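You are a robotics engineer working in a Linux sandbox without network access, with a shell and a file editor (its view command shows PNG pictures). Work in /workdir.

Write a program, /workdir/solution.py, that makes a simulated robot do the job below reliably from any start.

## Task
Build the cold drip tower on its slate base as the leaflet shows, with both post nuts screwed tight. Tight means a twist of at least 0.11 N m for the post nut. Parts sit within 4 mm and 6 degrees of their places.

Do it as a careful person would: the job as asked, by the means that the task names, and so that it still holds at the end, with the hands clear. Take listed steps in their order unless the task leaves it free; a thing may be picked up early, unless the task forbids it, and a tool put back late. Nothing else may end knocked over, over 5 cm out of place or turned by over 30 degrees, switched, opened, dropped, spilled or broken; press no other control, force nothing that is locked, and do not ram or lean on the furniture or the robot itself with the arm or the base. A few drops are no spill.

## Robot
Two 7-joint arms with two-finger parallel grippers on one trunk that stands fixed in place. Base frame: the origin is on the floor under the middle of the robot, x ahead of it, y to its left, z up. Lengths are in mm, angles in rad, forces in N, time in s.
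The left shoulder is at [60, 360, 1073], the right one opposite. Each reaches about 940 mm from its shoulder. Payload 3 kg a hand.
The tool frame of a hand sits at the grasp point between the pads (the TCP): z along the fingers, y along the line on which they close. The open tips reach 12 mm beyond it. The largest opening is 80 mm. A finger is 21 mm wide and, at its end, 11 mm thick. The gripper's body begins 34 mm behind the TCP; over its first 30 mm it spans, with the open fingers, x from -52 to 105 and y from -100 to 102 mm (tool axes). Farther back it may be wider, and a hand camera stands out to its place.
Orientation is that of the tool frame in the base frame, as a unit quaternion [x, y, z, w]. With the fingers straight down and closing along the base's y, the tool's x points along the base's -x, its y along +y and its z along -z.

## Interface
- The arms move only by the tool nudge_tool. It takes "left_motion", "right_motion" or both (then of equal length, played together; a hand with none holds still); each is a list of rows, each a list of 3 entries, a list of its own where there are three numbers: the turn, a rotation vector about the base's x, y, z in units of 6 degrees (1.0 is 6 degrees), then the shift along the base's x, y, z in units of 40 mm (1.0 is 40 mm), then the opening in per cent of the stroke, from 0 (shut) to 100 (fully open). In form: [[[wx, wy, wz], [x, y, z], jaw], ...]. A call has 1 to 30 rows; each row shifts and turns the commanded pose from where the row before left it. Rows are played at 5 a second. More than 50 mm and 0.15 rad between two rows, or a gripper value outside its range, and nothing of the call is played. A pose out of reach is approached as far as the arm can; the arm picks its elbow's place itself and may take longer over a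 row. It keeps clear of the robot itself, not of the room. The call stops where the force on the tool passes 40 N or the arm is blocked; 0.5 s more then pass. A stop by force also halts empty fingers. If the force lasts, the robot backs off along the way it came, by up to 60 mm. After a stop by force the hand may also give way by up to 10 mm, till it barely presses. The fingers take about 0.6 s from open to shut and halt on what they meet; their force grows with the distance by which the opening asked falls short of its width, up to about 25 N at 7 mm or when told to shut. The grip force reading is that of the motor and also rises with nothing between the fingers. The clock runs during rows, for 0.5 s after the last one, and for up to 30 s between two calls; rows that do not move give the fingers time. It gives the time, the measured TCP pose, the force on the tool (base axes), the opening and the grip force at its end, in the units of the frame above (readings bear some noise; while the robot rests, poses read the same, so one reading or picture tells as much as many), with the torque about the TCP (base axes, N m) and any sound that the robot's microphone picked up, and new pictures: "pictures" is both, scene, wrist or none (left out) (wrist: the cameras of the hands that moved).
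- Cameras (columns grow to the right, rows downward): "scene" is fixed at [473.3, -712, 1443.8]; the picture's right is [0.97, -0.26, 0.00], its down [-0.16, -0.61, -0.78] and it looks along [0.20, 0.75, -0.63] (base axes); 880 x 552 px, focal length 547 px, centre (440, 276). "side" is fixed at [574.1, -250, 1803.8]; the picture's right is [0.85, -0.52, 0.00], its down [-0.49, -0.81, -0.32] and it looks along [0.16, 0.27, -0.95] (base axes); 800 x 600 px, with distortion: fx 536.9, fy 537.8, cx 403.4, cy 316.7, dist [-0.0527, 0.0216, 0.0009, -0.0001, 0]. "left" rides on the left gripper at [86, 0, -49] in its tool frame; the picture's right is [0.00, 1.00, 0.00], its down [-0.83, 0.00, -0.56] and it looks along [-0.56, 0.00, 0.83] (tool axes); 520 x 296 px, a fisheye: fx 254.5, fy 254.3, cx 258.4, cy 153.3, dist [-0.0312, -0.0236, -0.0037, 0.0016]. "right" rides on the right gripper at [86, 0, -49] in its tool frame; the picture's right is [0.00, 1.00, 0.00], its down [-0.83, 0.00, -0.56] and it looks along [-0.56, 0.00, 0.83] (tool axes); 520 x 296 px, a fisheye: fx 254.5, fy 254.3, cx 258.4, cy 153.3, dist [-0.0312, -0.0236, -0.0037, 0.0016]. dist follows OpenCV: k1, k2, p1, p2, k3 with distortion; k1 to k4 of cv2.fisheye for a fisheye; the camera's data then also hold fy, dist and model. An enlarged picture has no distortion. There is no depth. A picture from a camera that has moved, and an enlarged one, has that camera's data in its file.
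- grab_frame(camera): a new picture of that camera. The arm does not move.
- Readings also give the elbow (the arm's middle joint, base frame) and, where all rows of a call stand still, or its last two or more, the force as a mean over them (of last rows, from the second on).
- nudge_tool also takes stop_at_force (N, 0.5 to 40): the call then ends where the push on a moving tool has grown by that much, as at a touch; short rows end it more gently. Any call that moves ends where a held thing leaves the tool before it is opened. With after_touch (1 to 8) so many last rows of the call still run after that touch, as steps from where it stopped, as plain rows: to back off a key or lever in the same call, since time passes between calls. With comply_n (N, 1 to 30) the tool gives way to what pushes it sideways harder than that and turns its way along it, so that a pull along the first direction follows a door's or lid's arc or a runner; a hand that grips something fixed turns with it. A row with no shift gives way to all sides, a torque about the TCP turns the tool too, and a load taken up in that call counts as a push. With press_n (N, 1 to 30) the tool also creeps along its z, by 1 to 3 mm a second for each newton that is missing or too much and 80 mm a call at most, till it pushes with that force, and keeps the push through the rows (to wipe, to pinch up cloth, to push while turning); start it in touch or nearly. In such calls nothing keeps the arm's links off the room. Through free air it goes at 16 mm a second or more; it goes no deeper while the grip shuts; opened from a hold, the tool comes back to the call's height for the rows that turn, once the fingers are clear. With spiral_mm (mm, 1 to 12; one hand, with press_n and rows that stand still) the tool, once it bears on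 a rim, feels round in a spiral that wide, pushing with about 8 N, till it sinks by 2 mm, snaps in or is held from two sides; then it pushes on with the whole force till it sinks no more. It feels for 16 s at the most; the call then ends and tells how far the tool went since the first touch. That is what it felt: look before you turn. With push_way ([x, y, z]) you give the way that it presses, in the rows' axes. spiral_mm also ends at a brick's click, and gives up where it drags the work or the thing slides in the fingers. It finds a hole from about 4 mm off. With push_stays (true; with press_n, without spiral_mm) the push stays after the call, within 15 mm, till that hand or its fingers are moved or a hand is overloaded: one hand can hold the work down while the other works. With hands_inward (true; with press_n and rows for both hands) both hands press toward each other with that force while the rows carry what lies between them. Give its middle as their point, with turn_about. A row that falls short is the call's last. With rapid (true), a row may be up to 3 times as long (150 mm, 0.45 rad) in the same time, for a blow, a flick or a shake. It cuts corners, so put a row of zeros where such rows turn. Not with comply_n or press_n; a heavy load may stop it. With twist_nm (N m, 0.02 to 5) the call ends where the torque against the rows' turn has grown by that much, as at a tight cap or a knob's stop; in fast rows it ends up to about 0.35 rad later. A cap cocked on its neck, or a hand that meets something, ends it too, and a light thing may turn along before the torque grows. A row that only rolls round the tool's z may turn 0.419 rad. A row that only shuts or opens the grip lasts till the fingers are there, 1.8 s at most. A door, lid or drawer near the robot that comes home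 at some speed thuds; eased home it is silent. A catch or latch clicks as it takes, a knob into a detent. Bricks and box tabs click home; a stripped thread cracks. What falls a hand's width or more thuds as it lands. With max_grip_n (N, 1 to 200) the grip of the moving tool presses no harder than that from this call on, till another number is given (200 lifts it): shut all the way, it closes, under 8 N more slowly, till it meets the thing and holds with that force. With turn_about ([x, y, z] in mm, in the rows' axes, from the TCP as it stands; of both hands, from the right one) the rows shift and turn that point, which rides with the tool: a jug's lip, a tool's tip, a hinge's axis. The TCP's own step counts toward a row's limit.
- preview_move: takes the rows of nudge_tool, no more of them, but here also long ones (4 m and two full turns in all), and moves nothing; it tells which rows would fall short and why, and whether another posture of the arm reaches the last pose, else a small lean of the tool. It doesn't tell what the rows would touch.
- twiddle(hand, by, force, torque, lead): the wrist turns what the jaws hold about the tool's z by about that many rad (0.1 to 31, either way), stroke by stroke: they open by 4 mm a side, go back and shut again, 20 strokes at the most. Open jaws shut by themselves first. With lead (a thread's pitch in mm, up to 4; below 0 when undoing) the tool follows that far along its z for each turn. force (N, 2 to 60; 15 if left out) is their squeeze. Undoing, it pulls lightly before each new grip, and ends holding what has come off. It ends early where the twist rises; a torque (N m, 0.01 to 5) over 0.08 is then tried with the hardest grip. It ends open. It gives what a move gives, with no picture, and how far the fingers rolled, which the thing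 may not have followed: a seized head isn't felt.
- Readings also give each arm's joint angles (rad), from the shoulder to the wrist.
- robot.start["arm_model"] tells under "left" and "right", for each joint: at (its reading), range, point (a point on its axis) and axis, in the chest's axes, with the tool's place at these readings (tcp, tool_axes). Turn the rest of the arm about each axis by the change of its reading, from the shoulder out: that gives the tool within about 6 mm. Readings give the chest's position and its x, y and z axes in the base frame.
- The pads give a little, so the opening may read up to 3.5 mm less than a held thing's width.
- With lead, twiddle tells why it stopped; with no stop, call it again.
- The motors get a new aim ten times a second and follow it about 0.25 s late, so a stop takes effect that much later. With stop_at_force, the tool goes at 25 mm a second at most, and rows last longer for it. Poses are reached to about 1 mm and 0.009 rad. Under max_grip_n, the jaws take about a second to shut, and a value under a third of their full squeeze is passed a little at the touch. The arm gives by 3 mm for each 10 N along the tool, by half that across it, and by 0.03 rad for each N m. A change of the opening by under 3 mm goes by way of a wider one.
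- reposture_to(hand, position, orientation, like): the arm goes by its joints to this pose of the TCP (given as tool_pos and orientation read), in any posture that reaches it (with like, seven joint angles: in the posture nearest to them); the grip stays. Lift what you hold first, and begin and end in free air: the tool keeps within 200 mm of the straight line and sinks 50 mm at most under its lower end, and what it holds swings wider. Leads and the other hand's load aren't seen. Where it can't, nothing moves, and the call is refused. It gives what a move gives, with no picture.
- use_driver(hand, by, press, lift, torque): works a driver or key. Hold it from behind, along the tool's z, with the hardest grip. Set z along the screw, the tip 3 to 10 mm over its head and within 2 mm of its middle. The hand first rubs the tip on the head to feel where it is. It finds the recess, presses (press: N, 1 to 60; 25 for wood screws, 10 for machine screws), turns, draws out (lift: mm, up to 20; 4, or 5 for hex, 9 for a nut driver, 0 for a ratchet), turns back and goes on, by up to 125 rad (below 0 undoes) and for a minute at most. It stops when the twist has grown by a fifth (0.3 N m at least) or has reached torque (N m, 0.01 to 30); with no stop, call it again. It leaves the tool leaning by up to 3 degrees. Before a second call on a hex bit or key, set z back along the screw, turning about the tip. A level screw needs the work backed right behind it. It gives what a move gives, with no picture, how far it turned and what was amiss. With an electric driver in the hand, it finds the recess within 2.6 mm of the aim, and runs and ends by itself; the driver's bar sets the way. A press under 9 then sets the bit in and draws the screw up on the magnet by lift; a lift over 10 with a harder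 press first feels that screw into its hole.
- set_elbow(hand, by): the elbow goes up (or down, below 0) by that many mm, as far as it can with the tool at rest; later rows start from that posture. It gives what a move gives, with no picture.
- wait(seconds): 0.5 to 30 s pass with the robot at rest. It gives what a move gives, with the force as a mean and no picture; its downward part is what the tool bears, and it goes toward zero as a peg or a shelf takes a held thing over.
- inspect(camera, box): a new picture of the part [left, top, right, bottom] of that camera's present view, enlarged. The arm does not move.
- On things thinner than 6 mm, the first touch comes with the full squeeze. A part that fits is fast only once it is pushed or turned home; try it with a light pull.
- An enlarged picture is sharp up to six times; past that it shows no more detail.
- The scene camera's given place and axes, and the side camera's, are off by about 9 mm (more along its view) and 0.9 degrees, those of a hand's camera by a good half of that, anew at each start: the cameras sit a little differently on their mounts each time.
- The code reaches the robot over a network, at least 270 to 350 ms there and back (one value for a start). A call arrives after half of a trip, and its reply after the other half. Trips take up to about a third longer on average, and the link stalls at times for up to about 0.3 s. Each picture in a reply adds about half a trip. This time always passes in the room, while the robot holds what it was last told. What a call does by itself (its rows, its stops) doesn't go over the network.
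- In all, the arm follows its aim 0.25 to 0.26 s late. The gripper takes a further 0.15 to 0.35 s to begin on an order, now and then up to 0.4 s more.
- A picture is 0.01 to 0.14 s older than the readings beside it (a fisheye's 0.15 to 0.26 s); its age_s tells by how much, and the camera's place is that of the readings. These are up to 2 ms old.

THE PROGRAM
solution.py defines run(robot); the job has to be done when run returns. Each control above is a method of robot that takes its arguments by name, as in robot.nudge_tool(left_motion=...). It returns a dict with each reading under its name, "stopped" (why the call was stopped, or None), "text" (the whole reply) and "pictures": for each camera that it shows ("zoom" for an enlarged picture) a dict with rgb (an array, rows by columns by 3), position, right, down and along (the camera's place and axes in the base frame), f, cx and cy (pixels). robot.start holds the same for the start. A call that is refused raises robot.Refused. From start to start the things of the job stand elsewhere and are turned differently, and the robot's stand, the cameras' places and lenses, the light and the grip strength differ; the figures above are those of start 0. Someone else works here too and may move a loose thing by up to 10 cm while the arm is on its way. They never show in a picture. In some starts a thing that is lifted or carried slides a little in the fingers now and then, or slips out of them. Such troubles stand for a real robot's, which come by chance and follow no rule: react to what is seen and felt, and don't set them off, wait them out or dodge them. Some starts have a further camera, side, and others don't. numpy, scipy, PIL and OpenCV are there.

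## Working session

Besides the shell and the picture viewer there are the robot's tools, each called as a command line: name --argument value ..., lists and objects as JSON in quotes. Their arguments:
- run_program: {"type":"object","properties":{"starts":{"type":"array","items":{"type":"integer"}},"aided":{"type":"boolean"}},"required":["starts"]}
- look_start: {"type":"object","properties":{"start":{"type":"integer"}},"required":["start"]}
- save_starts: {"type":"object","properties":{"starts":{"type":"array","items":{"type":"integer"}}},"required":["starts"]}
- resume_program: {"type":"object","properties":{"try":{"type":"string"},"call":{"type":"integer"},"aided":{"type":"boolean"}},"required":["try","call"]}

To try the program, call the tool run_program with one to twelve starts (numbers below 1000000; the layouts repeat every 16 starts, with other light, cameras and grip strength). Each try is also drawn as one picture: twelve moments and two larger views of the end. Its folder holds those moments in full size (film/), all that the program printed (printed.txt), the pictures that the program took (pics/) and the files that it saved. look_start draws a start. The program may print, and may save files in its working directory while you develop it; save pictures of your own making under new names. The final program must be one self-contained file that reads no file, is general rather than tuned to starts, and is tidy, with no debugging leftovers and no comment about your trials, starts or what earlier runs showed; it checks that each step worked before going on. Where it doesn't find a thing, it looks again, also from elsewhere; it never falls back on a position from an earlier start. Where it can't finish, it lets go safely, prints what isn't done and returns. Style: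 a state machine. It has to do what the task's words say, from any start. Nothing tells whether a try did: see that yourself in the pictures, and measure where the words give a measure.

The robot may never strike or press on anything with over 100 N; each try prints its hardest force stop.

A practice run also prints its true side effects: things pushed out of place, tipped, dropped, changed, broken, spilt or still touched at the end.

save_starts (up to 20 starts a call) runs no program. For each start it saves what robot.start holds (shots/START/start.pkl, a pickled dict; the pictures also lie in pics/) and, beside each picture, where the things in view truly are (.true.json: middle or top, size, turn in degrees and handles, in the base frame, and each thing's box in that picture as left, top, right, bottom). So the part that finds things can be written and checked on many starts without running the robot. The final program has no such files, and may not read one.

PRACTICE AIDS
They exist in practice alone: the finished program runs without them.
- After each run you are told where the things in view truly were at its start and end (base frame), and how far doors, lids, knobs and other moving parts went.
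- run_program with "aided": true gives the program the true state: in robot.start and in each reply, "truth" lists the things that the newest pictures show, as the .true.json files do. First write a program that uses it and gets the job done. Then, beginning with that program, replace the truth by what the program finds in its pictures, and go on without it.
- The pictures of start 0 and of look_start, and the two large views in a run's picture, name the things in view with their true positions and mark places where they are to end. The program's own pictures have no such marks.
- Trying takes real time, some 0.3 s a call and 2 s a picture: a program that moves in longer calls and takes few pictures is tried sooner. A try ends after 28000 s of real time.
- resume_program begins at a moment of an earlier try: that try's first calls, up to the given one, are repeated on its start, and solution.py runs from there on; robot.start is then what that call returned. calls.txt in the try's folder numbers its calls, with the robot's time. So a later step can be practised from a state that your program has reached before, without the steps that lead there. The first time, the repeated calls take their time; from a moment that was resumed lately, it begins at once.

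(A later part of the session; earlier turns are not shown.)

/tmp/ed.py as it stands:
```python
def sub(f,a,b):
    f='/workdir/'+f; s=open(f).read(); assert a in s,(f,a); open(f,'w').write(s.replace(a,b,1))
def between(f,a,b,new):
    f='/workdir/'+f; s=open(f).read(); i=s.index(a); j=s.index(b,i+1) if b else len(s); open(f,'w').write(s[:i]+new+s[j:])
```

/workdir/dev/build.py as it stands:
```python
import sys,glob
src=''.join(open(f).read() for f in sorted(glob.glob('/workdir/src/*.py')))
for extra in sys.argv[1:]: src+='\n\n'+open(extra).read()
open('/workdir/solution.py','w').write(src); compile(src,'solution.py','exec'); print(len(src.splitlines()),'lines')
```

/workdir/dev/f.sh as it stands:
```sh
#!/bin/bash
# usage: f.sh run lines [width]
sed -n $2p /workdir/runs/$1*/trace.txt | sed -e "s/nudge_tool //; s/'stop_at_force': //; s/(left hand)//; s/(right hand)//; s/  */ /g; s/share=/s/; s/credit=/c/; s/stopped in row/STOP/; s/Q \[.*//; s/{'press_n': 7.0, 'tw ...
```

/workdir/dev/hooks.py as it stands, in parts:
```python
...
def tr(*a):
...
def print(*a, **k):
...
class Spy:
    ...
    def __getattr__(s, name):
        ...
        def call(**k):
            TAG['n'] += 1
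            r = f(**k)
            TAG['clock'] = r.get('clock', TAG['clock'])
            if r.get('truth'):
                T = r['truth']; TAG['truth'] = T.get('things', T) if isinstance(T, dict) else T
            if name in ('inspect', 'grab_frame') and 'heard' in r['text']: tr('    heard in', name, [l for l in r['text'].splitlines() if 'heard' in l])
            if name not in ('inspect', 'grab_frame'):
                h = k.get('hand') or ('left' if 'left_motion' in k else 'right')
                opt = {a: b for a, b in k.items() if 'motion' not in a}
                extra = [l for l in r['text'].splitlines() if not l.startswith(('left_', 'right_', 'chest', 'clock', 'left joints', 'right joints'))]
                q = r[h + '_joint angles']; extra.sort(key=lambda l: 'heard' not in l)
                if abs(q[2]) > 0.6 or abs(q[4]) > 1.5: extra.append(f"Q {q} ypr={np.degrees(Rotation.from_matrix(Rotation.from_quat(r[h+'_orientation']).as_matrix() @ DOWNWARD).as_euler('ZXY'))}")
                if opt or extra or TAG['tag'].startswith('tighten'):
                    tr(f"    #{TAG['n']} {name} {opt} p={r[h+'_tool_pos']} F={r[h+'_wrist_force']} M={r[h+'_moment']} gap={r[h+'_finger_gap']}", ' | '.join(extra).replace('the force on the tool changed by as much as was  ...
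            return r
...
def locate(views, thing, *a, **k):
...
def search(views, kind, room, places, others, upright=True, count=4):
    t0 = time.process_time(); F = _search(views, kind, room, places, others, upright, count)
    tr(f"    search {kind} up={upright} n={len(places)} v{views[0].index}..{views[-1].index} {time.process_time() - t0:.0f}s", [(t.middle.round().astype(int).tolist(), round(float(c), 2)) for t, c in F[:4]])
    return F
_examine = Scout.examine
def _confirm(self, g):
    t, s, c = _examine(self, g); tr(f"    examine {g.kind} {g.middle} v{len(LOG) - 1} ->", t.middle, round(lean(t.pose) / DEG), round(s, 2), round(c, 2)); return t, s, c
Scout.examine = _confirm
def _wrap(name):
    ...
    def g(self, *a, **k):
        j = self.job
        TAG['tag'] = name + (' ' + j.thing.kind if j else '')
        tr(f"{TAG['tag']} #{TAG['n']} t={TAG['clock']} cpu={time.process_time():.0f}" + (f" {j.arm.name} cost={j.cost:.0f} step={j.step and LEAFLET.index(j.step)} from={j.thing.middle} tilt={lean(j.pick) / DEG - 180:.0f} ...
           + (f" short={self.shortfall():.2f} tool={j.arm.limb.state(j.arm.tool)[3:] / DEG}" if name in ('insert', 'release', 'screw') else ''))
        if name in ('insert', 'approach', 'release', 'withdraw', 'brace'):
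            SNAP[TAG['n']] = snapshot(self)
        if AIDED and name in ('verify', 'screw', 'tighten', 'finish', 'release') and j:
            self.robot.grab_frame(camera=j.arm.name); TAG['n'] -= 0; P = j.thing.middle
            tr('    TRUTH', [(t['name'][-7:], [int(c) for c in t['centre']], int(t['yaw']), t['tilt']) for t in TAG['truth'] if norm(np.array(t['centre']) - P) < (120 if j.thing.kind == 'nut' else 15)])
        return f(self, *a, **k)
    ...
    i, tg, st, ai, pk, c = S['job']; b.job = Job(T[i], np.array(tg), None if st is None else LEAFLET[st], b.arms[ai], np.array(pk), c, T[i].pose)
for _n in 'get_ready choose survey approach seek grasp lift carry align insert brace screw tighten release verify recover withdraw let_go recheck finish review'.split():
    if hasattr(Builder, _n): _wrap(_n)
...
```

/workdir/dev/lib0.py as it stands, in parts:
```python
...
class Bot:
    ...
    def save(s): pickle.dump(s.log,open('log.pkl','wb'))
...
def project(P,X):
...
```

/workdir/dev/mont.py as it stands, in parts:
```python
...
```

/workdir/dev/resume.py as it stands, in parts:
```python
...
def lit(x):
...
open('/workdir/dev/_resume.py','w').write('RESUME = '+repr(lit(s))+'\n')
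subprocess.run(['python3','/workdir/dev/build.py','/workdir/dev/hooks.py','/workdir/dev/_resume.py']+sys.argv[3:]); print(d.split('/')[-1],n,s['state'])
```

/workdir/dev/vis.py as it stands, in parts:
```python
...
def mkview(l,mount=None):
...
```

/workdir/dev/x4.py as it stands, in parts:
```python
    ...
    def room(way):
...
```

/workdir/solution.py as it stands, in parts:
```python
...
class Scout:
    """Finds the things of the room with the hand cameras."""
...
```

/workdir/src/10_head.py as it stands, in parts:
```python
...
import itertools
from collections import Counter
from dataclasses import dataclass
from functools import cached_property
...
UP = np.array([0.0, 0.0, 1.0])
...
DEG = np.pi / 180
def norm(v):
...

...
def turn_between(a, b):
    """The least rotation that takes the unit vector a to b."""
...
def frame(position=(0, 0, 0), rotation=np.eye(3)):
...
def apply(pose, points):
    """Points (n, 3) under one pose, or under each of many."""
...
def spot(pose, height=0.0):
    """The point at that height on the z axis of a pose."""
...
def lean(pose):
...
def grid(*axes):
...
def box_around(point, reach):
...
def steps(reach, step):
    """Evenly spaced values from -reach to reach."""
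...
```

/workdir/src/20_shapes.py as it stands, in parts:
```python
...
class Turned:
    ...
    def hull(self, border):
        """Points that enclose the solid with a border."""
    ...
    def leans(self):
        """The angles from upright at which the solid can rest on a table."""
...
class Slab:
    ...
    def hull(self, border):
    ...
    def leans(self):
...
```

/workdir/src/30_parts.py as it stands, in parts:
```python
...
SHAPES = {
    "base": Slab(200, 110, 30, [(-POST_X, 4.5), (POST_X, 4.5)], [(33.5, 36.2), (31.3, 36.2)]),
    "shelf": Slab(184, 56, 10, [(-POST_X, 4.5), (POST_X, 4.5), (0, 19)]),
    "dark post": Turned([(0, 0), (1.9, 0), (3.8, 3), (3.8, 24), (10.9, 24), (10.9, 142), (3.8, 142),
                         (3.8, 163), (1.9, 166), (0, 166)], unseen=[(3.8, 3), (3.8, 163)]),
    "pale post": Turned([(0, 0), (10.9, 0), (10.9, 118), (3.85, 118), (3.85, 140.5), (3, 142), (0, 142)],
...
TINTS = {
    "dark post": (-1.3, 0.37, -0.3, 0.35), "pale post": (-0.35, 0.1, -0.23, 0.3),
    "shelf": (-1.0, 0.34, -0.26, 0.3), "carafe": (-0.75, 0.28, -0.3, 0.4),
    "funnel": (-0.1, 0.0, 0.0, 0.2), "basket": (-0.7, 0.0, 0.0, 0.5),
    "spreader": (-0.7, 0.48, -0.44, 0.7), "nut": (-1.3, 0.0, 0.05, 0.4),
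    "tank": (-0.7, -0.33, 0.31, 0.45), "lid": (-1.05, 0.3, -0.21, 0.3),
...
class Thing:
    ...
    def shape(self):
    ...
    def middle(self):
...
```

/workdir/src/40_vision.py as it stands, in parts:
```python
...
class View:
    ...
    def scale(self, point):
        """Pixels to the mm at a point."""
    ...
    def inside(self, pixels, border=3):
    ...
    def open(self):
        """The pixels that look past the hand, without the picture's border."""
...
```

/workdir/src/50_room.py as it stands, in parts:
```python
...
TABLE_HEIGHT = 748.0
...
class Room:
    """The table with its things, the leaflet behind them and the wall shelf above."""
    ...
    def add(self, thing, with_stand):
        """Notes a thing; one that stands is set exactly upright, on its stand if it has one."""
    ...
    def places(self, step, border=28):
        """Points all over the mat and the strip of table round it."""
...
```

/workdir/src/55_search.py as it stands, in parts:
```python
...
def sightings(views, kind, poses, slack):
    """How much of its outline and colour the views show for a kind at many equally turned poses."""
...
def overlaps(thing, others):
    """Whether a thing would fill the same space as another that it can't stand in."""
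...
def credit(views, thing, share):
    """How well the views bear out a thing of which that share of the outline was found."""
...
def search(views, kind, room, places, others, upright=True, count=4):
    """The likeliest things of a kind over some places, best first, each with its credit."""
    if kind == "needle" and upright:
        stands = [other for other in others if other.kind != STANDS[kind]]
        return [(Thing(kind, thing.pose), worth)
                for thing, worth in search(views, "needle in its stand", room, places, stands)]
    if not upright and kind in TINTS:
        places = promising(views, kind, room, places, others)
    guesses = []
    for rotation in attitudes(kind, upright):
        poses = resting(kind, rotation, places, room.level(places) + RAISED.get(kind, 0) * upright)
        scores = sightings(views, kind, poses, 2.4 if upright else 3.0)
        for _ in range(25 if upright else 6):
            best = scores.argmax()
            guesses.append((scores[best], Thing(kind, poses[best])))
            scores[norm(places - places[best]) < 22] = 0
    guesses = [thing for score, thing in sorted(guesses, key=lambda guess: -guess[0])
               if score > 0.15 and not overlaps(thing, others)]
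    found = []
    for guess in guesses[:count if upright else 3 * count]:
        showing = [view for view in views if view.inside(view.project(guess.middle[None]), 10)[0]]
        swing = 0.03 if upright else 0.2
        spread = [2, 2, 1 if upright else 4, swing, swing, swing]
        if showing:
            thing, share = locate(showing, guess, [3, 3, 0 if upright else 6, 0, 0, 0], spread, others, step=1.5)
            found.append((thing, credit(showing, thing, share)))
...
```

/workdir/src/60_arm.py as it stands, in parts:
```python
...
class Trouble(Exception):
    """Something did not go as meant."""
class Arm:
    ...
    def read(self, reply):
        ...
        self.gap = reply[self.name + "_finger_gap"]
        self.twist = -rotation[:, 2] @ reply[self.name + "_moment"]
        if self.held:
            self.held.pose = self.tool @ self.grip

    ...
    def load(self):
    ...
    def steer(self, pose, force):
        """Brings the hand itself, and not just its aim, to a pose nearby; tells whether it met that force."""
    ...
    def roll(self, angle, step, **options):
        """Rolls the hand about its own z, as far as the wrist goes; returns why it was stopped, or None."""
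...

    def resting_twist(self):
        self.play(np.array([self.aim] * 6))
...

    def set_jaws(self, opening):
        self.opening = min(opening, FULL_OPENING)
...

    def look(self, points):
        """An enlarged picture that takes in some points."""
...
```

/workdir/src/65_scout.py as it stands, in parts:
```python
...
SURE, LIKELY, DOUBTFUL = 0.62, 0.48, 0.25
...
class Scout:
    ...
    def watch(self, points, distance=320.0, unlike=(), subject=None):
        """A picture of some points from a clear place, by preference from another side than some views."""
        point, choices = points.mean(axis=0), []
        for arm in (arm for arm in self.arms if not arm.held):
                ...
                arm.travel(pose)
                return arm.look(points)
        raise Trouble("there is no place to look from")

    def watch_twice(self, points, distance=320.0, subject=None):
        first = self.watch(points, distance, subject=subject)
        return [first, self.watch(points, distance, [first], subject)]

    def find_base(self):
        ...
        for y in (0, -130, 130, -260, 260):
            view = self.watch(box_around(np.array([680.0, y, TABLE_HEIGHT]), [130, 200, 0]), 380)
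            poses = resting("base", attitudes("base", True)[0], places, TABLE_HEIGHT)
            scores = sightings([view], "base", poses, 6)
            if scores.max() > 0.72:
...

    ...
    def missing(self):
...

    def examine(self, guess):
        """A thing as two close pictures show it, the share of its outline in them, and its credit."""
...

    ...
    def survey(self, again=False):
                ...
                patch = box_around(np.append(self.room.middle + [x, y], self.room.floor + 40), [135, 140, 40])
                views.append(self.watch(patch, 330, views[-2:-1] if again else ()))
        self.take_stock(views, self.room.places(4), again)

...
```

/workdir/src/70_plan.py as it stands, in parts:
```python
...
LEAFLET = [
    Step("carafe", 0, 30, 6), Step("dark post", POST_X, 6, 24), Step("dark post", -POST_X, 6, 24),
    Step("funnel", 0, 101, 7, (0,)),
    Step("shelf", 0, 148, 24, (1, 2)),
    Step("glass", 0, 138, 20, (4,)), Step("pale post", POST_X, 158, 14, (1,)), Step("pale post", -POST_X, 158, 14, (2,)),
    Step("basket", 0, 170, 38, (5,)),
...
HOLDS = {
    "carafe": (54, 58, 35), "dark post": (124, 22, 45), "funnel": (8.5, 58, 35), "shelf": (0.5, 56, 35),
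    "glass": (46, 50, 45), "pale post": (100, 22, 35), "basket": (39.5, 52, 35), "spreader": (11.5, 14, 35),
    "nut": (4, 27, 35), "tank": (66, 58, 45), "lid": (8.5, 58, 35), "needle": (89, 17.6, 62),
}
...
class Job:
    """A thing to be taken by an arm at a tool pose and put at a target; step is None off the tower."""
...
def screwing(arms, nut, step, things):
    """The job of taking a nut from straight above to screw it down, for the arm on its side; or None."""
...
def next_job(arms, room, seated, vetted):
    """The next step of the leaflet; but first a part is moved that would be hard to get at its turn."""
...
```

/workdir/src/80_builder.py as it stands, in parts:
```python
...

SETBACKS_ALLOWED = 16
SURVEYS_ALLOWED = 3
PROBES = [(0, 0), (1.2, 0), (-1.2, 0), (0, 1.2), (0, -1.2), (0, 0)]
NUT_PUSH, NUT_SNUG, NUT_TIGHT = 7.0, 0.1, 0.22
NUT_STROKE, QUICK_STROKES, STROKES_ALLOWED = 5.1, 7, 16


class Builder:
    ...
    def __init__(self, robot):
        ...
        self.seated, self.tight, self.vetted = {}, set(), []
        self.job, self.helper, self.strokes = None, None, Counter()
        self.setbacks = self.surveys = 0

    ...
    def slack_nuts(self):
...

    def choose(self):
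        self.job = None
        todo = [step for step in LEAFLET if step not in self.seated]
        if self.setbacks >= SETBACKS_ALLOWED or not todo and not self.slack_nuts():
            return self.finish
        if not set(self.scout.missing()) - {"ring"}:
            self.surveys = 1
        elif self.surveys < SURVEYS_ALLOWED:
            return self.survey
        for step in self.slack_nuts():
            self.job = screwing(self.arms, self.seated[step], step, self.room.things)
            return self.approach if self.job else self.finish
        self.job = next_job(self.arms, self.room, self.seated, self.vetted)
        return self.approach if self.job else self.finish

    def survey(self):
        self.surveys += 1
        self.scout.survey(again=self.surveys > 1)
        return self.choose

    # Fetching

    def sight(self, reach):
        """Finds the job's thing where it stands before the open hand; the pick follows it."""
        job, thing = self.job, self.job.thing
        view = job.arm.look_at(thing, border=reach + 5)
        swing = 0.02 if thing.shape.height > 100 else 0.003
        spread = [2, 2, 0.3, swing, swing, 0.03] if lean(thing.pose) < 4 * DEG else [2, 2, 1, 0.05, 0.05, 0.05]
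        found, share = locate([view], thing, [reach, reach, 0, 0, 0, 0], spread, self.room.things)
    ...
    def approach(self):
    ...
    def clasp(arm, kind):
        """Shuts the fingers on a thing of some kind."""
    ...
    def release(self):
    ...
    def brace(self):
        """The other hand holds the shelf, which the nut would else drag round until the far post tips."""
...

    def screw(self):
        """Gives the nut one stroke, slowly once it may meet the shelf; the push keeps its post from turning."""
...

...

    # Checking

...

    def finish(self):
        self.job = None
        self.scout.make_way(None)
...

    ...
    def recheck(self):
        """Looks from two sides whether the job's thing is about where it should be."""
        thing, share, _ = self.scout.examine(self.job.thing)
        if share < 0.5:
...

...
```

```bash
cd /workdir; python3 - <<'E'
import re
L=open('runs/023_start16/trace.txt').read().splitlines()[60:]
cur=[]
for l in L[:420]:
    m=re.search(r'#(\d+) nudge_tool (\{.*?\}).* M=\[.*?, .*?, (.*?)\] gap=([\d.]+)',l)
    if m: cur.append(('P' if 'press' in m[2] else 'f' if 'stop' in m[2] else '')+'%d'%round(100*float(m[3])))
    elif 'TRUTH' in l:
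        T=eval(l.split('TRUTH')[1]); print('     ',{t[0]:(t[1][2],t[2]) for t in T if 'preader' not in t[0]})
    elif re.match(r'[a-z]',l):
        if cur: print('   ',' '.join(cur)); cur=[]
        print(l[:90])
        if 'recover' in l: break
E
```

```text
    13 15 17 21 15 14 -8
screw nut #410 t=1018.8 cpu=3 short=7.48 tool=[-208.7   -0.3    0.1]
      {'le post': (977, -156), 'r shelf': (1029, -90), 'ost nut': (1044, -53)}
    f-2 P-16
tighten nut #415 t=1027.0 cpu=3
      {'le post': (977, -157), 'r shelf': (1029, -90), 'ost nut': (1044, -51)}
    17 15 12 22 6 18 17 14 15 14 13 15 18 17 12 16 18 19 14 19 19 21 19 20 27 7 -13
screw nut #443 t=1062.3 cpu=3 short=7.48 tool=[16.  -0.2  0. ]
      {'le post': (977, -167), 'r shelf': (1029, -90), 'ost nut': (1044, -97)}
    f-2 P-10
tighten nut #448 t=1068.4 cpu=3
      {'le post': (977, -167), 'r shelf': (1029, -90), 'ost nut': (1044, -96)}
    16 12 11 15 13 19 6 18 17 21 25 3 20 14 22 20 21 21 21 22 -2 27 1 28 2 30 2 26 4 27 1
screw nut #480 t=1112.7 cpu=3 short=7.48 tool=[23.5  0.1 -0.1]
      {'le post': (977, 178), 'r shelf': (1029, -90), 'ost nut': (1044, -133)}
    f0 P-13
tighten nut #485 t=1118.8 cpu=3
      {'le post': (977, 178), 'r shelf': (1029, -90), 'ost nut': (1044, -132)}
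    18 13 18 13 25 1 26 1 23 4 32 5 30 9 26 2 38 7 28 5 24 4 27 4 22 0 20 24 2 29 1 28 4 27 6 28 5 26 3 30 2 22 -5
screw nut #529 t=1186.5 cpu=3 short=7.48 tool=[23.8 -0.1 -0.1]
      {'le post': (977, 158), 'r shelf': (1029, -90), 'ost nut': (1044, -171)}
    f2 P-14
tighten nut #534 t=1192.2 cpu=4
      {'le post': (977, 158), 'r shelf': (1029, -90), 'ost nut': (1044, -171)}
    20 22 20 22 4 30 3 34 1 30 3 29 3 25 5 27 4 30 0 31 2 33 0 33 4 29 1 33 4 26 3 27 2 23 -5 26 4 25 9 26 4 23 2 24 4
screw nut #580 t=1264.9 cpu=4 short=7.48 tool=[23.5  0.4  0. ]
      {'le post': (977, 135), 'r shelf': (1029, -91), 'ost nut': (1044, 155)}
    f2 P-7
tighten nut #585 t=1271.4 cpu=4
      {'le post': (977, 135), 'r shelf': (1029, -90), 'ost nut': (1043, 155)}
    29 8 31 4 26 2 35 1 28 6 29 3 28 3 25 5 28 4 28 4 24 6 29 4 25 4 26 6 23 9 26 8 13 19 17 16 19 15 19 15 -10
screw nut #627 t=1335.1 cpu=4 short=7.48 tool=[23.7 -0.2 -0.2]
      {'le post': (977, 117), 'r shelf': (1029, -90), 'ost nut': (1043, 131)}
    f2 P-20
tighten nut #632 t=1341.3 cpu=4
      {'le post': (977, 118), 'r shelf': (1029, -90), 'ost nut': (1043, 132)}
    11 14 21 18 12 16 14 30 11 25 3 28 5 27 4 27 4 32 4 36 1 30 2 23 9 30 1 28 5 28 -4 34 3 32 1 30 2 32 5 31 6 -9
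screw nut #675 t=1407.1 cpu=4 short=7.48 tool=[24.2 -0.4 -0. ]
      {'le post': (977, 95), 'r shelf': (1029, -91), 'ost nut': (1043, 106)}
    f-2 P-1
tighten nut #680 t=1413.3 cpu=4
      {'le post': (977, 95), 'r shelf': (1029, -91), 'ost nut': (1043, 106)}
    34 5 34 9 28 5 29 6 30 0 35 2 34 9 28 3 28 8 30 10 24 4 36 3 30 3 30 7 24 0 26 5 24 7 24 6 16 18 20 19 13 18 -11
screw nut #724 t=1480.8 cpu=5 short=7.48 tool=[24.2  0.   0. ]
      {'le post': (977, 71), 'r shelf': (1029, -91), 'ost nut': (1044, 81)}
    f0 P-15
tighten nut #729 t=1486.9 cpu=5
      {'le post': (977, 71), 'r shelf': (1029, -91), 'ost nut': (1043, 82)}
    17 13 19 13 12 16 16 12 14 30 11 30 4 33 4 25 -2 31 5 32 2 35 6 32 0 23 2 30 5 27 5 29 5 27 5 30 4 32 7 -7
screw nut #770 t=1548.4 cpu=5 short=7.48 tool=[24.2  0.2 -0.9]
      {'le post': (977, 49), 'r shelf': (1029, -91), 'ost nut': (1043, 60)}
recover nut #771 t=1548.4 cpu=5
```

```bash
cd /workdir
cat > dev/x8.py <<'E'
def EXPERIMENT(b):
    b.approach(); b.brace(); arm = b.job.arm
    for _ in range(7): b.screw()
    def truth(tag):
        b.robot.grab_frame(camera=arm.name); P = b.job.thing.middle
        T = {t['name'][-4:]: int(t['yaw']) for t in TAG['truth'] if norm(np.array(t['centre']) - P) < 120}
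        tr('X', tag, T, 'rel', (T.get(' nut', 0) - T.get('post', 0)) % 360, 'q7 %.2f' % arm.joints[6], 'twist %.2f' % arm.twist)
    def regrip(by):
        arm.opening = 38
        arm.steer(frame(spot(b.job.pick), turn_between(arm.tool[:3, 2], -UP) @ arm.tool[:3, :3]), force=20)
        arm.roll(by, 0.4); arm.set_jaws(0)
    truth('seven')
    for thr, ang, st in ((0.15, 5.1, 0.3), (0.18, 2, 0.15), (0.22, 2, 0.15), (0.26, 2, 0.15), (0.3, 1.5, 0.15), (0.35, 1.5, 0.15), (0.2, 0.6, 0.1)):
        regrip(-6.3 if thr == 0.15 else -2.2); q = arm.joints[6]
        s = arm.roll(ang, st, press_n=7, twist_nm=thr); truth(f'thr {thr} stop={bool(s)} turned {(arm.joints[6] - q) / DEG:.0f}')
    for thr in (0.11, 0.16, 0.21, 0.26):
        regrip(0.6); q = arm.joints[6]
        s = arm.roll(-0.5, 0.1, twist_nm=thr); truth(f'undo {thr} stop={bool(s)} turned {(arm.joints[6] - q) / DEG:.0f}')
    b.release()
    return None
E
python3 - <<'E'
exec(open('/tmp/ed.py').read())
sub('dev/hooks.py',"            TAG['n'] += 1\n","            TAG['n'] += 1\n            if TAG['clock'] > globals().get('CAP', 1900): raise RuntimeError('time cap')\n")
E
python3 dev/resume.py 022_start16 332 dev/x8.py
```

```text
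2000 lines
022_start16 332 approach
```

resume_program --try "022_start16" --call 332 --aided true

```text
start 16: the program ran to its end; ended at 1051 s after 109 calls; force stops 0; side effects: none; picture: runs/024_start16/film.png
truly, at the start (base frame, mm): dark post middle [825.0, 335.0, 831.0], turned -90.0 degrees; pale post middle [745.0, 335.0, 819.0], turned -90.0 degrees; tower shelf middle [825.0, 135.0, 763.0], turned -90.0 degrees; dark post middle [825.0, -315.0, 831.0], turned -90.0 degrees; pale post middle [745.0, -315.0, 819.0], turned -90.0 degrees; tower shelf middle [825.0, -115.0, 763.0], turned -90.0 degrees; amber carafe middle [588.0, 195.0, 787.0], turned 41.0 degrees; carafe funnel middle [541.0, 32.0, 756.0], turned 147.0 degrees; brew glass middle [580.0, 347.0, 783.0], turned -55.0 degrees; coffee basket middle [689.0, 366.0, 772.0], turned 171.0 degrees; copper spreader middle [665.0, -293.0, 759.0], turned 70.0 degrees; blue water tank middle [710.0, -155.0, 793.0], turned -90.0 degrees; tank lid middle [571.0, -304.0, 757.0], turned 64.0 degrees; drip needle middle [605.0, -231.0, 799.0], turned -90.0 degrees; post nut middle [870.0, 404.0, 750.0], turned 98.0 degrees; post nut middle [890.0, -345.0, 758.0], turned 50.0 degrees
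truly, at the end (base frame, mm): dark post middle [665.0, 84.0, 837.0], turned -113.0 degrees; pale post middle [665.0, 83.0, 977.0], turned -152.0 degrees; tower shelf middle [665.0, 10.0, 901.0], turned -91.0 degrees; dark post middle [665.0, -64.0, 837.0], turned -59.0 degrees; pale post middle [664.0, -65.0, 977.0], turned -91.0 degrees; tower shelf middle [664.0, 10.0, 1029.0], turned -90.0 degrees; amber carafe middle [665.0, 11.0, 817.0], turned 41.0 degrees; carafe funnel middle [665.0, 10.0, 857.0], turned 179.0 degrees; brew glass middle [665.0, 11.0, 921.0], turned -51.0 degrees; coffee basket middle [689.0, 366.0, 772.0], turned 171.0 degrees; copper spreader middle [667.0, 10.0, 960.0], turned -10.0 degrees; blue water tank middle [709.0, -155.0, 793.0], turned -91.0 degrees; tank lid middle [571.0, -304.0, 757.0], turned 64.0 degrees; drip needle middle [604.0, -231.0, 799.0], turned -90.0 degrees; post nut middle [870.0, 404.0, 750.0], turned 98.0 degrees; post nut middle [665.0, 83.0, 1044.0], turned -87.0 degrees
not done: nut, tank, lid, needle, tightening a nut
```

```bash
cd /workdir; grep -E "^X|heard|^END|Error" runs/024*/trace.txt | cut -c1-200; tail -12 runs/024*/trace.txt | cut -c1-200
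```

```text
X seven {'post': -141, 'helf': -90, 'ader': -10, ' nut': -136} rel 5 q7 -3.21 twist 0.02
X thr 0.15 stop=True turned -237 {'post': -150, 'helf': -90, 'ader': -10, ' nut': -20} rel 130 q7 -2.49 twist -0.04
X thr 0.18 stop=True turned -16 {'post': -150, 'helf': -90, 'ader': -10, ' nut': -36} rel 114 q7 -0.64 twist -0.04
X thr 0.22 stop=True turned -10 {'post': -150, 'helf': -90, 'ader': -10, ' nut': -49} rel 101 q7 1.30 twist -0.07
X thr 0.26 stop=True turned -30 {'post': -151, 'helf': -91, 'ader': -10, ' nut': -64} rel 87 q7 1.29 twist -0.10
X thr 0.3 stop=True turned -16 {'post': -151, 'helf': -91, 'ader': -10, ' nut': -81} rel 70 q7 1.53 twist -0.10
X thr 0.35 stop=True turned -22 {'post': -151, 'helf': -91, 'ader': -10, ' nut': -97} rel 54 q7 1.43 twist -0.05
X thr 0.2 stop=True turned -2 {'post': -151, 'helf': -91, 'ader': -10, ' nut': -94} rel 57 q7 1.78 twist -0.13
X undo 0.11 stop=True turned 1 {'post': -152, 'helf': -91, 'ader': -10, ' nut': -96} rel 56 q7 1.23 twist 0.22
X undo 0.16 stop=True turned 4 {'post': -152, 'helf': -91, 'ader': -10, ' nut': -96} rel 56 q7 0.70 twist 0.12
X undo 0.21 stop=True turned 1 {'post': -152, 'helf': -91, 'ader': -10, ' nut': -92} rel 60 q7 0.12 twist 0.13
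X undo 0.26 stop=True turned 2 {'post': -152, 'helf': -90, 'ader': -10, ' nut': -87} rel 65 q7 -0.41 twist 0.09
END 441 1050.7 2.644584808
    #426 nudge_tool {'twist_nm': 0.21} p=[665.3, 83.4, 1053.3] F=[-0.5, 2.3, 0.0] M=[-0.02, 0.01, 0.13] gap=24.9 stopped in row 2 (left hand): TORQUE
X undo 0.21 stop=True turned 1 {'post': -152, 'helf': -91, 'ader': -10, ' nut': -92} rel 60 q7 0.12 twist 0.13
    #428 nudge_tool {'stop_at_force': 20} p=[665.2, 82.2, 1053.1] F=[-0.7, -0.2, -0.8] M=[-0.02, -0.01, 0.01] gap=38.1 
    #431 nudge_tool {'twist_nm': 0.26} p=[665.0, 83.2, 1053.3] F=[0.7, 1.4, -0.7] M=[0.0, 0.04, 0.09] gap=25.3 stopped in row 2 (left hand): TORQUE
X undo 0.26 stop=True turned 2 {'post': -152, 'helf': -90, 'ader': -10, ' nut': -87} rel 65 q7 -0.41 twist 0.09
release nut #432 t=1031.6 cpu=3 short=7.44 tool=[-52.    0.1   0.1]
    TRUTH [('le post', [665, 83, 977], -152, 0), ('r shelf', [664, 10, 1029], -90, 0), ('preader', [667, 9, 960], -10, 0), ('ost nut', [665, 83, 1044], -87, 0)]
    #435 nudge_tool {'stop_at_force': 8} p=[665.1, 83.2, 1050.1] F=[-0.4, 0.2, -0.7] M=[0.0, 0.01, 0.03] gap=35.4 
    #436 nudge_tool {'stop_at_force': 8} p=[664.9, 82.9, 1050.7] F=[-0.2, -0.5, -1.4] M=[0.0, -0.04, -0.03] gap=35.4 
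    #439 nudge_tool {'stop_at_force': 15} p=[665.0, -106.1, 1073.8] F=[0.4, 0.6, -1.2] M=[-0.05, -0.01, 0.03] gap=79.8 
PRINT not done: nut, tank, lid, needle, tightening a nut
END 441 1050.7 2.644584808
```

```bash
cd /workdir
cat > /tmp/e2.py <<'E'
exec(open('/tmp/ed.py').read())
between('src/80_builder.py','    def screw(self):','    # Checking','''    def stroke(self, angle, step, twist):
        """Takes the nut anew and turns it, pushing so that its post stays; tells whether it met that twist."""
        job, arm = self.job, self.job.arm
        arm.opening = HOLDS["nut"][1] + 11
        arm.steer(frame(spot(job.pick), turn_between(arm.tool[:3, 2], -UP) @ arm.tool[:3, :3]), force=20)
        arm.roll(-angle - 0.5, 0.4)
        self.clasp(arm, "nut")
        return bool(arm.roll(angle, step, press_n=NUT_PUSH, twist_nm=twist))

    def screw(self):
        for _ in range(STROKES_ALLOWED):
            if self.stroke(NUT_STROKE, 0.3, NUT_SNUG):
                return self.tighten
        raise Trouble("the nut does not come down")

    def tighten(self):
        """Turns on to a firm twist; should the pads slip first, the nut has to bear the lesser one again."""
        if not (self.stroke(2.0, 0.15, NUT_TIGHT) or self.stroke(0.6, 0.15, NUT_SNUG)):
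            raise Trouble("the nut does not come tight")
        self.tight.add(self.job.step)
        return self.release

''')
sub('src/80_builder.py','''NUT_PUSH, NUT_SNUG, NUT_TIGHT = 7.0, 0.1, 0.22
NUT_STROKE, QUICK_STROKES, STROKES_ALLOWED = 5.1, 7, 16
''','''NUT_PUSH, NUT_SNUG, NUT_TIGHT = 7.0, 0.16, 0.3
NUT_STROKE, STROKES_ALLOWED = 5.1, 12
''')
sub('src/80_builder.py',"self.job, self.helper, self.strokes = None, None, Counter()","self.job = self.helper = None")
sub('src/10_head.py',"from collections import Counter\n","")
between('src/60_arm.py','    def resting_twist','    def set_jaws','')
sub('src/60_arm.py','''        self.twist = -rotation[:, 2] @ reply[self.name + "_moment"]
''','')
E
python3 /tmp/e2.py; cat > /tmp/n7.py <<'E'
exec(open('/workdir/dev/vis.py').read())
s=7
L,bp=pickle.load(open(f'dev/surv{s}.pkl','rb')); room=Room(); room.base=Thing('base',bp); room.things=[room.base]
V=[mkview(l) for l in L if l['tag']=='survey']
print(np.degrees(SHAPES['nut'].leans()), bp[:3,3])
P=np.array([[605,409,753.]]); ims=[]
for v in V:
    u=v.project(P)[0]
    if v.inside(u[None],10)[0]:
        r=int(30*v.scale(P[0])); x,y=u.astype(int); print(u,v.scale(P[0]),spot(v.camera))
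        ims.append(cv2.resize(cv2.copyMakeBorder(v.rgb,r,r,r,r,0)[y:y+2*r,x:x+2*r],(400,400),interpolation=cv2.INTER_CUBIC))
F=search(V,'nut',room,room.places(4)[norm(room.places(4)-P[0,:2])<60],room.things,False,4)
for t,c in F: print(t.middle,t.pose[:3,2],c)
import PIL.Image as I; I.fromarray((255*(np.hstack(ims)/255.)**0.6).astype(np.uint8)).save('dev/m.png')
E
python3 /tmp/n7.py
```

```text
[  0.    89.95 179.91] [664.38   9.36 748.6 ]
[268.27 284.49] 1.320088070689198 [ 508.13  400.31 1097.9 ]
[507.59 281.94] 1.3244476601043018 [ 508.93  220.81 1099.4 ]
[603.06 408.15 758.03] [-0.16  0.98  0.07] 0.7491096262310595
[604.02 409.61 753.39] [-0.34  0.05  0.94] 0.5817242040615316
[604.26 409.12 753.55] [ 0.16 -0.99 -0.01] 0.5712421174582478
[604.19 408.96 752.67] [-0.19 -0.31  0.93] 0.559139294229717
[603.91 409.99 752.09] [ 0.19 -0.32  0.93] 0.555227685352748
[603.61 409.4  753.53] [0.19 0.27 0.94] 0.5525127711973234
[602.25 406.47 758.12] [ 0.32 -0.09  0.94] 0.524052252924305
[603.1  406.86 756.75] [-0.21  0.27  0.94] 0.4933643803164816
[603.2  406.15 751.27] [-1.   -0.04 -0.02] 0.4695912634572916
[601.97 406.23 754.57] [1.   0.   0.01] 0.45924246316646405
[604.88 411.   752.91] [-0.94 -0.35  0.03] 0.43893386774084103
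[604.57 406.27 750.38] [ 0.07 -0.05 -1.  ] 0.3472663342141678
```

View /workdir/dev/m.png

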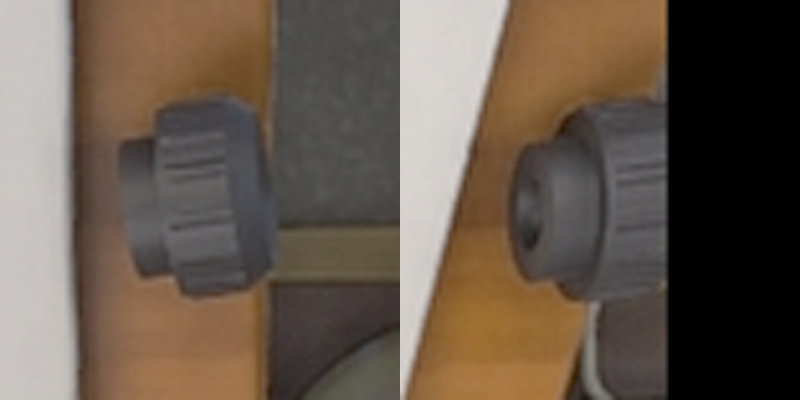

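```bash
cd /workdir; cat > /tmp/e3.py <<'E'
exec(open('/tmp/ed.py').read())
sub('src/65_scout.py','''        """A picture of some points from a clear place, by preference from another side than some views."""
''','''        """A picture of some points, by preference from another side than some views; in a list, empty if none."""
''')
sub('src/65_scout.py','''                return arm.look(points)
        raise Trouble("there is no place to look from")
''','''                return [arm.look(points)]
        return []
''')
sub('src/65_scout.py','''        return [first, self.watch(points, distance, [first], subject)]
''','''        return first + self.watch(points, distance, first, subject)
''')
sub('src/65_scout.py','''            view = self.watch(box_around(np.array([680.0, y, TABLE_HEIGHT]), [130, 200, 0]), 380)
''','''            views = self.watch(box_around(np.array([680.0, y, TABLE_HEIGHT]), [130, 200, 0]), 380)
''')
sub('src/65_scout.py','sightings([view], "base"','sightings(views, "base"')
between('src/65_scout.py','    def examine(','    def survey(','''    def close_views(self, thing):
        points = apply(thing.pose, thing.shape.hull(14))
        return self.watch_twice(points, 270, thing) or self.watch_twice(points, 400, thing)

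    def examine(self, guess, views):
        """A thing near a guess as close views show it, the share of its outline in them, and its credit."""
        if not views:
            return guess, 0.0, 0.0
        swing = 4 / max(guess.shape.radius, guess.shape.height / 1.5)
        thing, share = locate(views, guess, [6, 6, 6, swing, swing, 0], [2, 2, 2, 0.1, 0.1, 0.1],
                              self.room.things, step=2.0)
        return thing, share, credit(views, thing, share)

    def identify(self, guess):
        """A thing on the table from close by, and its credit; it may well lie otherwise than guessed."""
        views = self.close_views(guess)
        thing, _, worth = self.examine(guess, views)
        found = [(thing, worth)]
        if views and worth < SURE:
            places = guess.middle[:2] + grid(steps(9, 3), steps(9, 3))
            found += search(views, guess.kind, self.room, places, self.room.things, False, 8)
        return max(found, key=lambda pair: pair[1])

    def take_stock(self, views, places, again=False):
        """Adds to the room those missing things that the views show over some places."""
        for upright in (True, False):
            for kind in dict.fromkeys(self.missing()):
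                if not upright and (kind == "ring" or kind not in TINTS and len(places) > 8000):
                    continue
                count = self.missing().count(kind) + (2 if kind in TINTS else 5)
                doubted = []
                for guess, worth in search(views, kind, self.room, places, self.room.things, upright, count):
                    if worth > DOUBTFUL and kind in self.missing() and not overlaps(guess, self.room.things + doubted):
                        thing = guess
                        if not upright or worth < SURE and kind != "ring":
                            thing, worth = self.identify(guess)
                        if worth > (LIKELY if kind != "ring" else 0.3):
                            self.room.add(thing, with_stand=not again)
                        else:
                            doubted.append(guess)

''')
sub('src/65_scout.py','views.append(self.watch(patch, 330, views[-2:-1] if again else ()))','views += self.watch(patch, 330, views[-2:-1] if again else ())')
sub('src/55_search.py','''    """The likeliest things of a kind over some places, best first, each with its credit."""
''','''    """The likeliest things of a kind over some places, best first, each with its credit."""
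    if not views:
        return []
''')
sub('src/80_builder.py','self.scout.examine(self.job.thing)','self.scout.examine(self.job.thing, self.scout.close_views(self.job.thing))')
between('src/80_builder.py','    def choose(self):','    def survey(self):','''    def choose(self):
        self.job = None
        todo = [step for step in LEAFLET if step not in self.seated]
        if self.setbacks >= SETBACKS_ALLOWED:
            return self.finish
        if not todo and not self.slack_nuts():
            return self.review
        if not set(self.scout.missing()) - {"ring"}:
            self.surveys = 1
        elif self.surveys < SURVEYS_ALLOWED:
            return self.survey
        for step in self.slack_nuts():
            self.job = screwing(self.arms, self.seated[step], step, self.room.things)
            return self.approach if self.job else self.finish
        self.job = next_job(self.arms, self.room, self.seated, self.vetted)
        return self.approach if self.job else self.look_anew

    def look_anew(self):
        """There is no way to the next part as the room is known, so the loose things are found anew."""
        self.deadlocks += 1
        if self.deadlocks > DEADLOCKS_ALLOWED:
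            return self.finish
        self.room.things = [thing for thing in self.room.things
                            if thing.kind not in HOLDS or thing in self.seated.values()]
        self.surveys = 1
        return self.survey

''')
sub('src/80_builder.py','self.setbacks = self.surveys = 0','self.setbacks = self.surveys = self.deadlocks = 0')
sub('src/80_builder.py','''SETBACKS_ALLOWED = 16
SURVEYS_ALLOWED = 3
''','''SETBACKS_ALLOWED, SURVEYS_ALLOWED, DEADLOCKS_ALLOWED = 16, 3, 2
''')
sub('src/80_builder.py','''    def finish(self):
''','''    def review(self):
        """Looks over the whole tower once more; a part that is not in its place any more is sought."""
        base = self.room.base
        views = [view for height in (300, 130)
                 for view in self.scout.watch_twice(box_around(spot(base.pose, height), [30, 95, 100]), 330, base)]
        for step, thing in self.seated.items():
            if locate(views, thing, [2, 2, 2, 0, 0, 0], [2, 2, 2, 0, 0, 0], self.room.things)[1] < 0.0:
                self.job = Job(thing, thing.pose, step, self.arms[0], None, 0)
                raise Trouble(f"the {thing.kind} is no longer seen in its place")
        return self.finish

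    def finish(self):
''')
sub('dev/hooks.py','''def _confirm(self, g):
    t, s, c = _examine(self, g);''','''def _confirm(self, g, views):
    t, s, c = _examine(self, g, views);''')
sub('dev/hooks.py',"recheck finish review","recheck finish review look_anew")
sub('dev/hooks.py',"v{views[0].index}..{views[-1].index}","v{[v.index for v in views[:1] + views[-1:]]}")
sub('dev/hooks.py',"(t.middle.round().astype(int).tolist(), round(float(c), 2))","(t.middle.round().astype(int).tolist(), int(lean(t.pose) / DEG), round(float(c), 2))")
sub('dev/hooks.py',"or TAG['tag'].startswith('tighten')","")
sub('dev/hooks.py',"('verify', 'screw', 'tighten', 'finish', 'release')","('verify', 'screw', 'tighten', 'recover')")
E
python3 /tmp/e3.py; grep -n "watch(" src/*.py; python3 dev/t_plan2.py 7 14 15 2>&1 | tail -5
```

```text
src/65_scout.py:23:    def watch(self, points, distance=320.0, unlike=(), subject=None):
src/65_scout.py:48:        first = self.watch(points, distance, subject=subject)
src/65_scout.py:49:        return first + self.watch(points, distance, first, subject)
src/65_scout.py:55:            views = self.watch(box_around(np.array([680.0, y, TABLE_HEIGHT]), [130, 200, 0]), 380)
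src/65_scout.py:135:                views += self.watch(patch, 330, views[-2:-1] if again else ())
7 *basL10t32 carL4 darL4 darR4 funL7 sheR11t-12s5 glaL4 palL3 palR3 basL6 sprR16t-22 sheL11t-22s22 nutL12t-42 nutR8 tanL4 lidR8t-22 neeR13t-22 22s
14 *glaL20t42s8 carL4 darL4 darR4 funR6 sheL10t-12 glaR5 palL3 palR3 basL6 sprR16t-22 sheR11t-22s22 nutR13t-22 nutL9t-22 tanR4 lidR8t-22 neeR13t-22 24s
15 carL3 darL4 darR4 funR5 sheR8 glaL5 palL3 palR3 basL11t-12 sprR15t-22 sheL12t-22s22 nutL8t22 nutR8t-22 tanR6t-12 lidR9 neeR13t-22 15s
```

```bash
cd /workdir; cat > /tmp/n8.py <<'E'
exec(open('/workdir/dev/vis.py').read())
L,bp=pickle.load(open('dev/surv7.pkl','rb')); room=Room(); room.base=Thing('base',bp); room.things=[room.base]
V=[mkview(l) for l in L if l['tag']=='survey']; P=np.array([[605,409,753.]])
V=[v for v in V if v.inside(v.project(P),10)[0]]
sc=Scout([],room); sc.close_views=lambda t:V
t0=time.time(); t,w=sc.identify(Thing('nut',frame([603.6,408.9,740]))); print(t.middle,t.pose[:3,2],w,time.time()-t0)
E
python3 /tmp/n8.py; python3 -m pyflakes solution.py 2>/dev/null | head; python3 dev/build.py dev/hooks.py
```

```text
[604.01 408.25 753.98] [-0.17  0.98  0.08] 0.7608976904251438 1.788116455078125
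2004 lines
```

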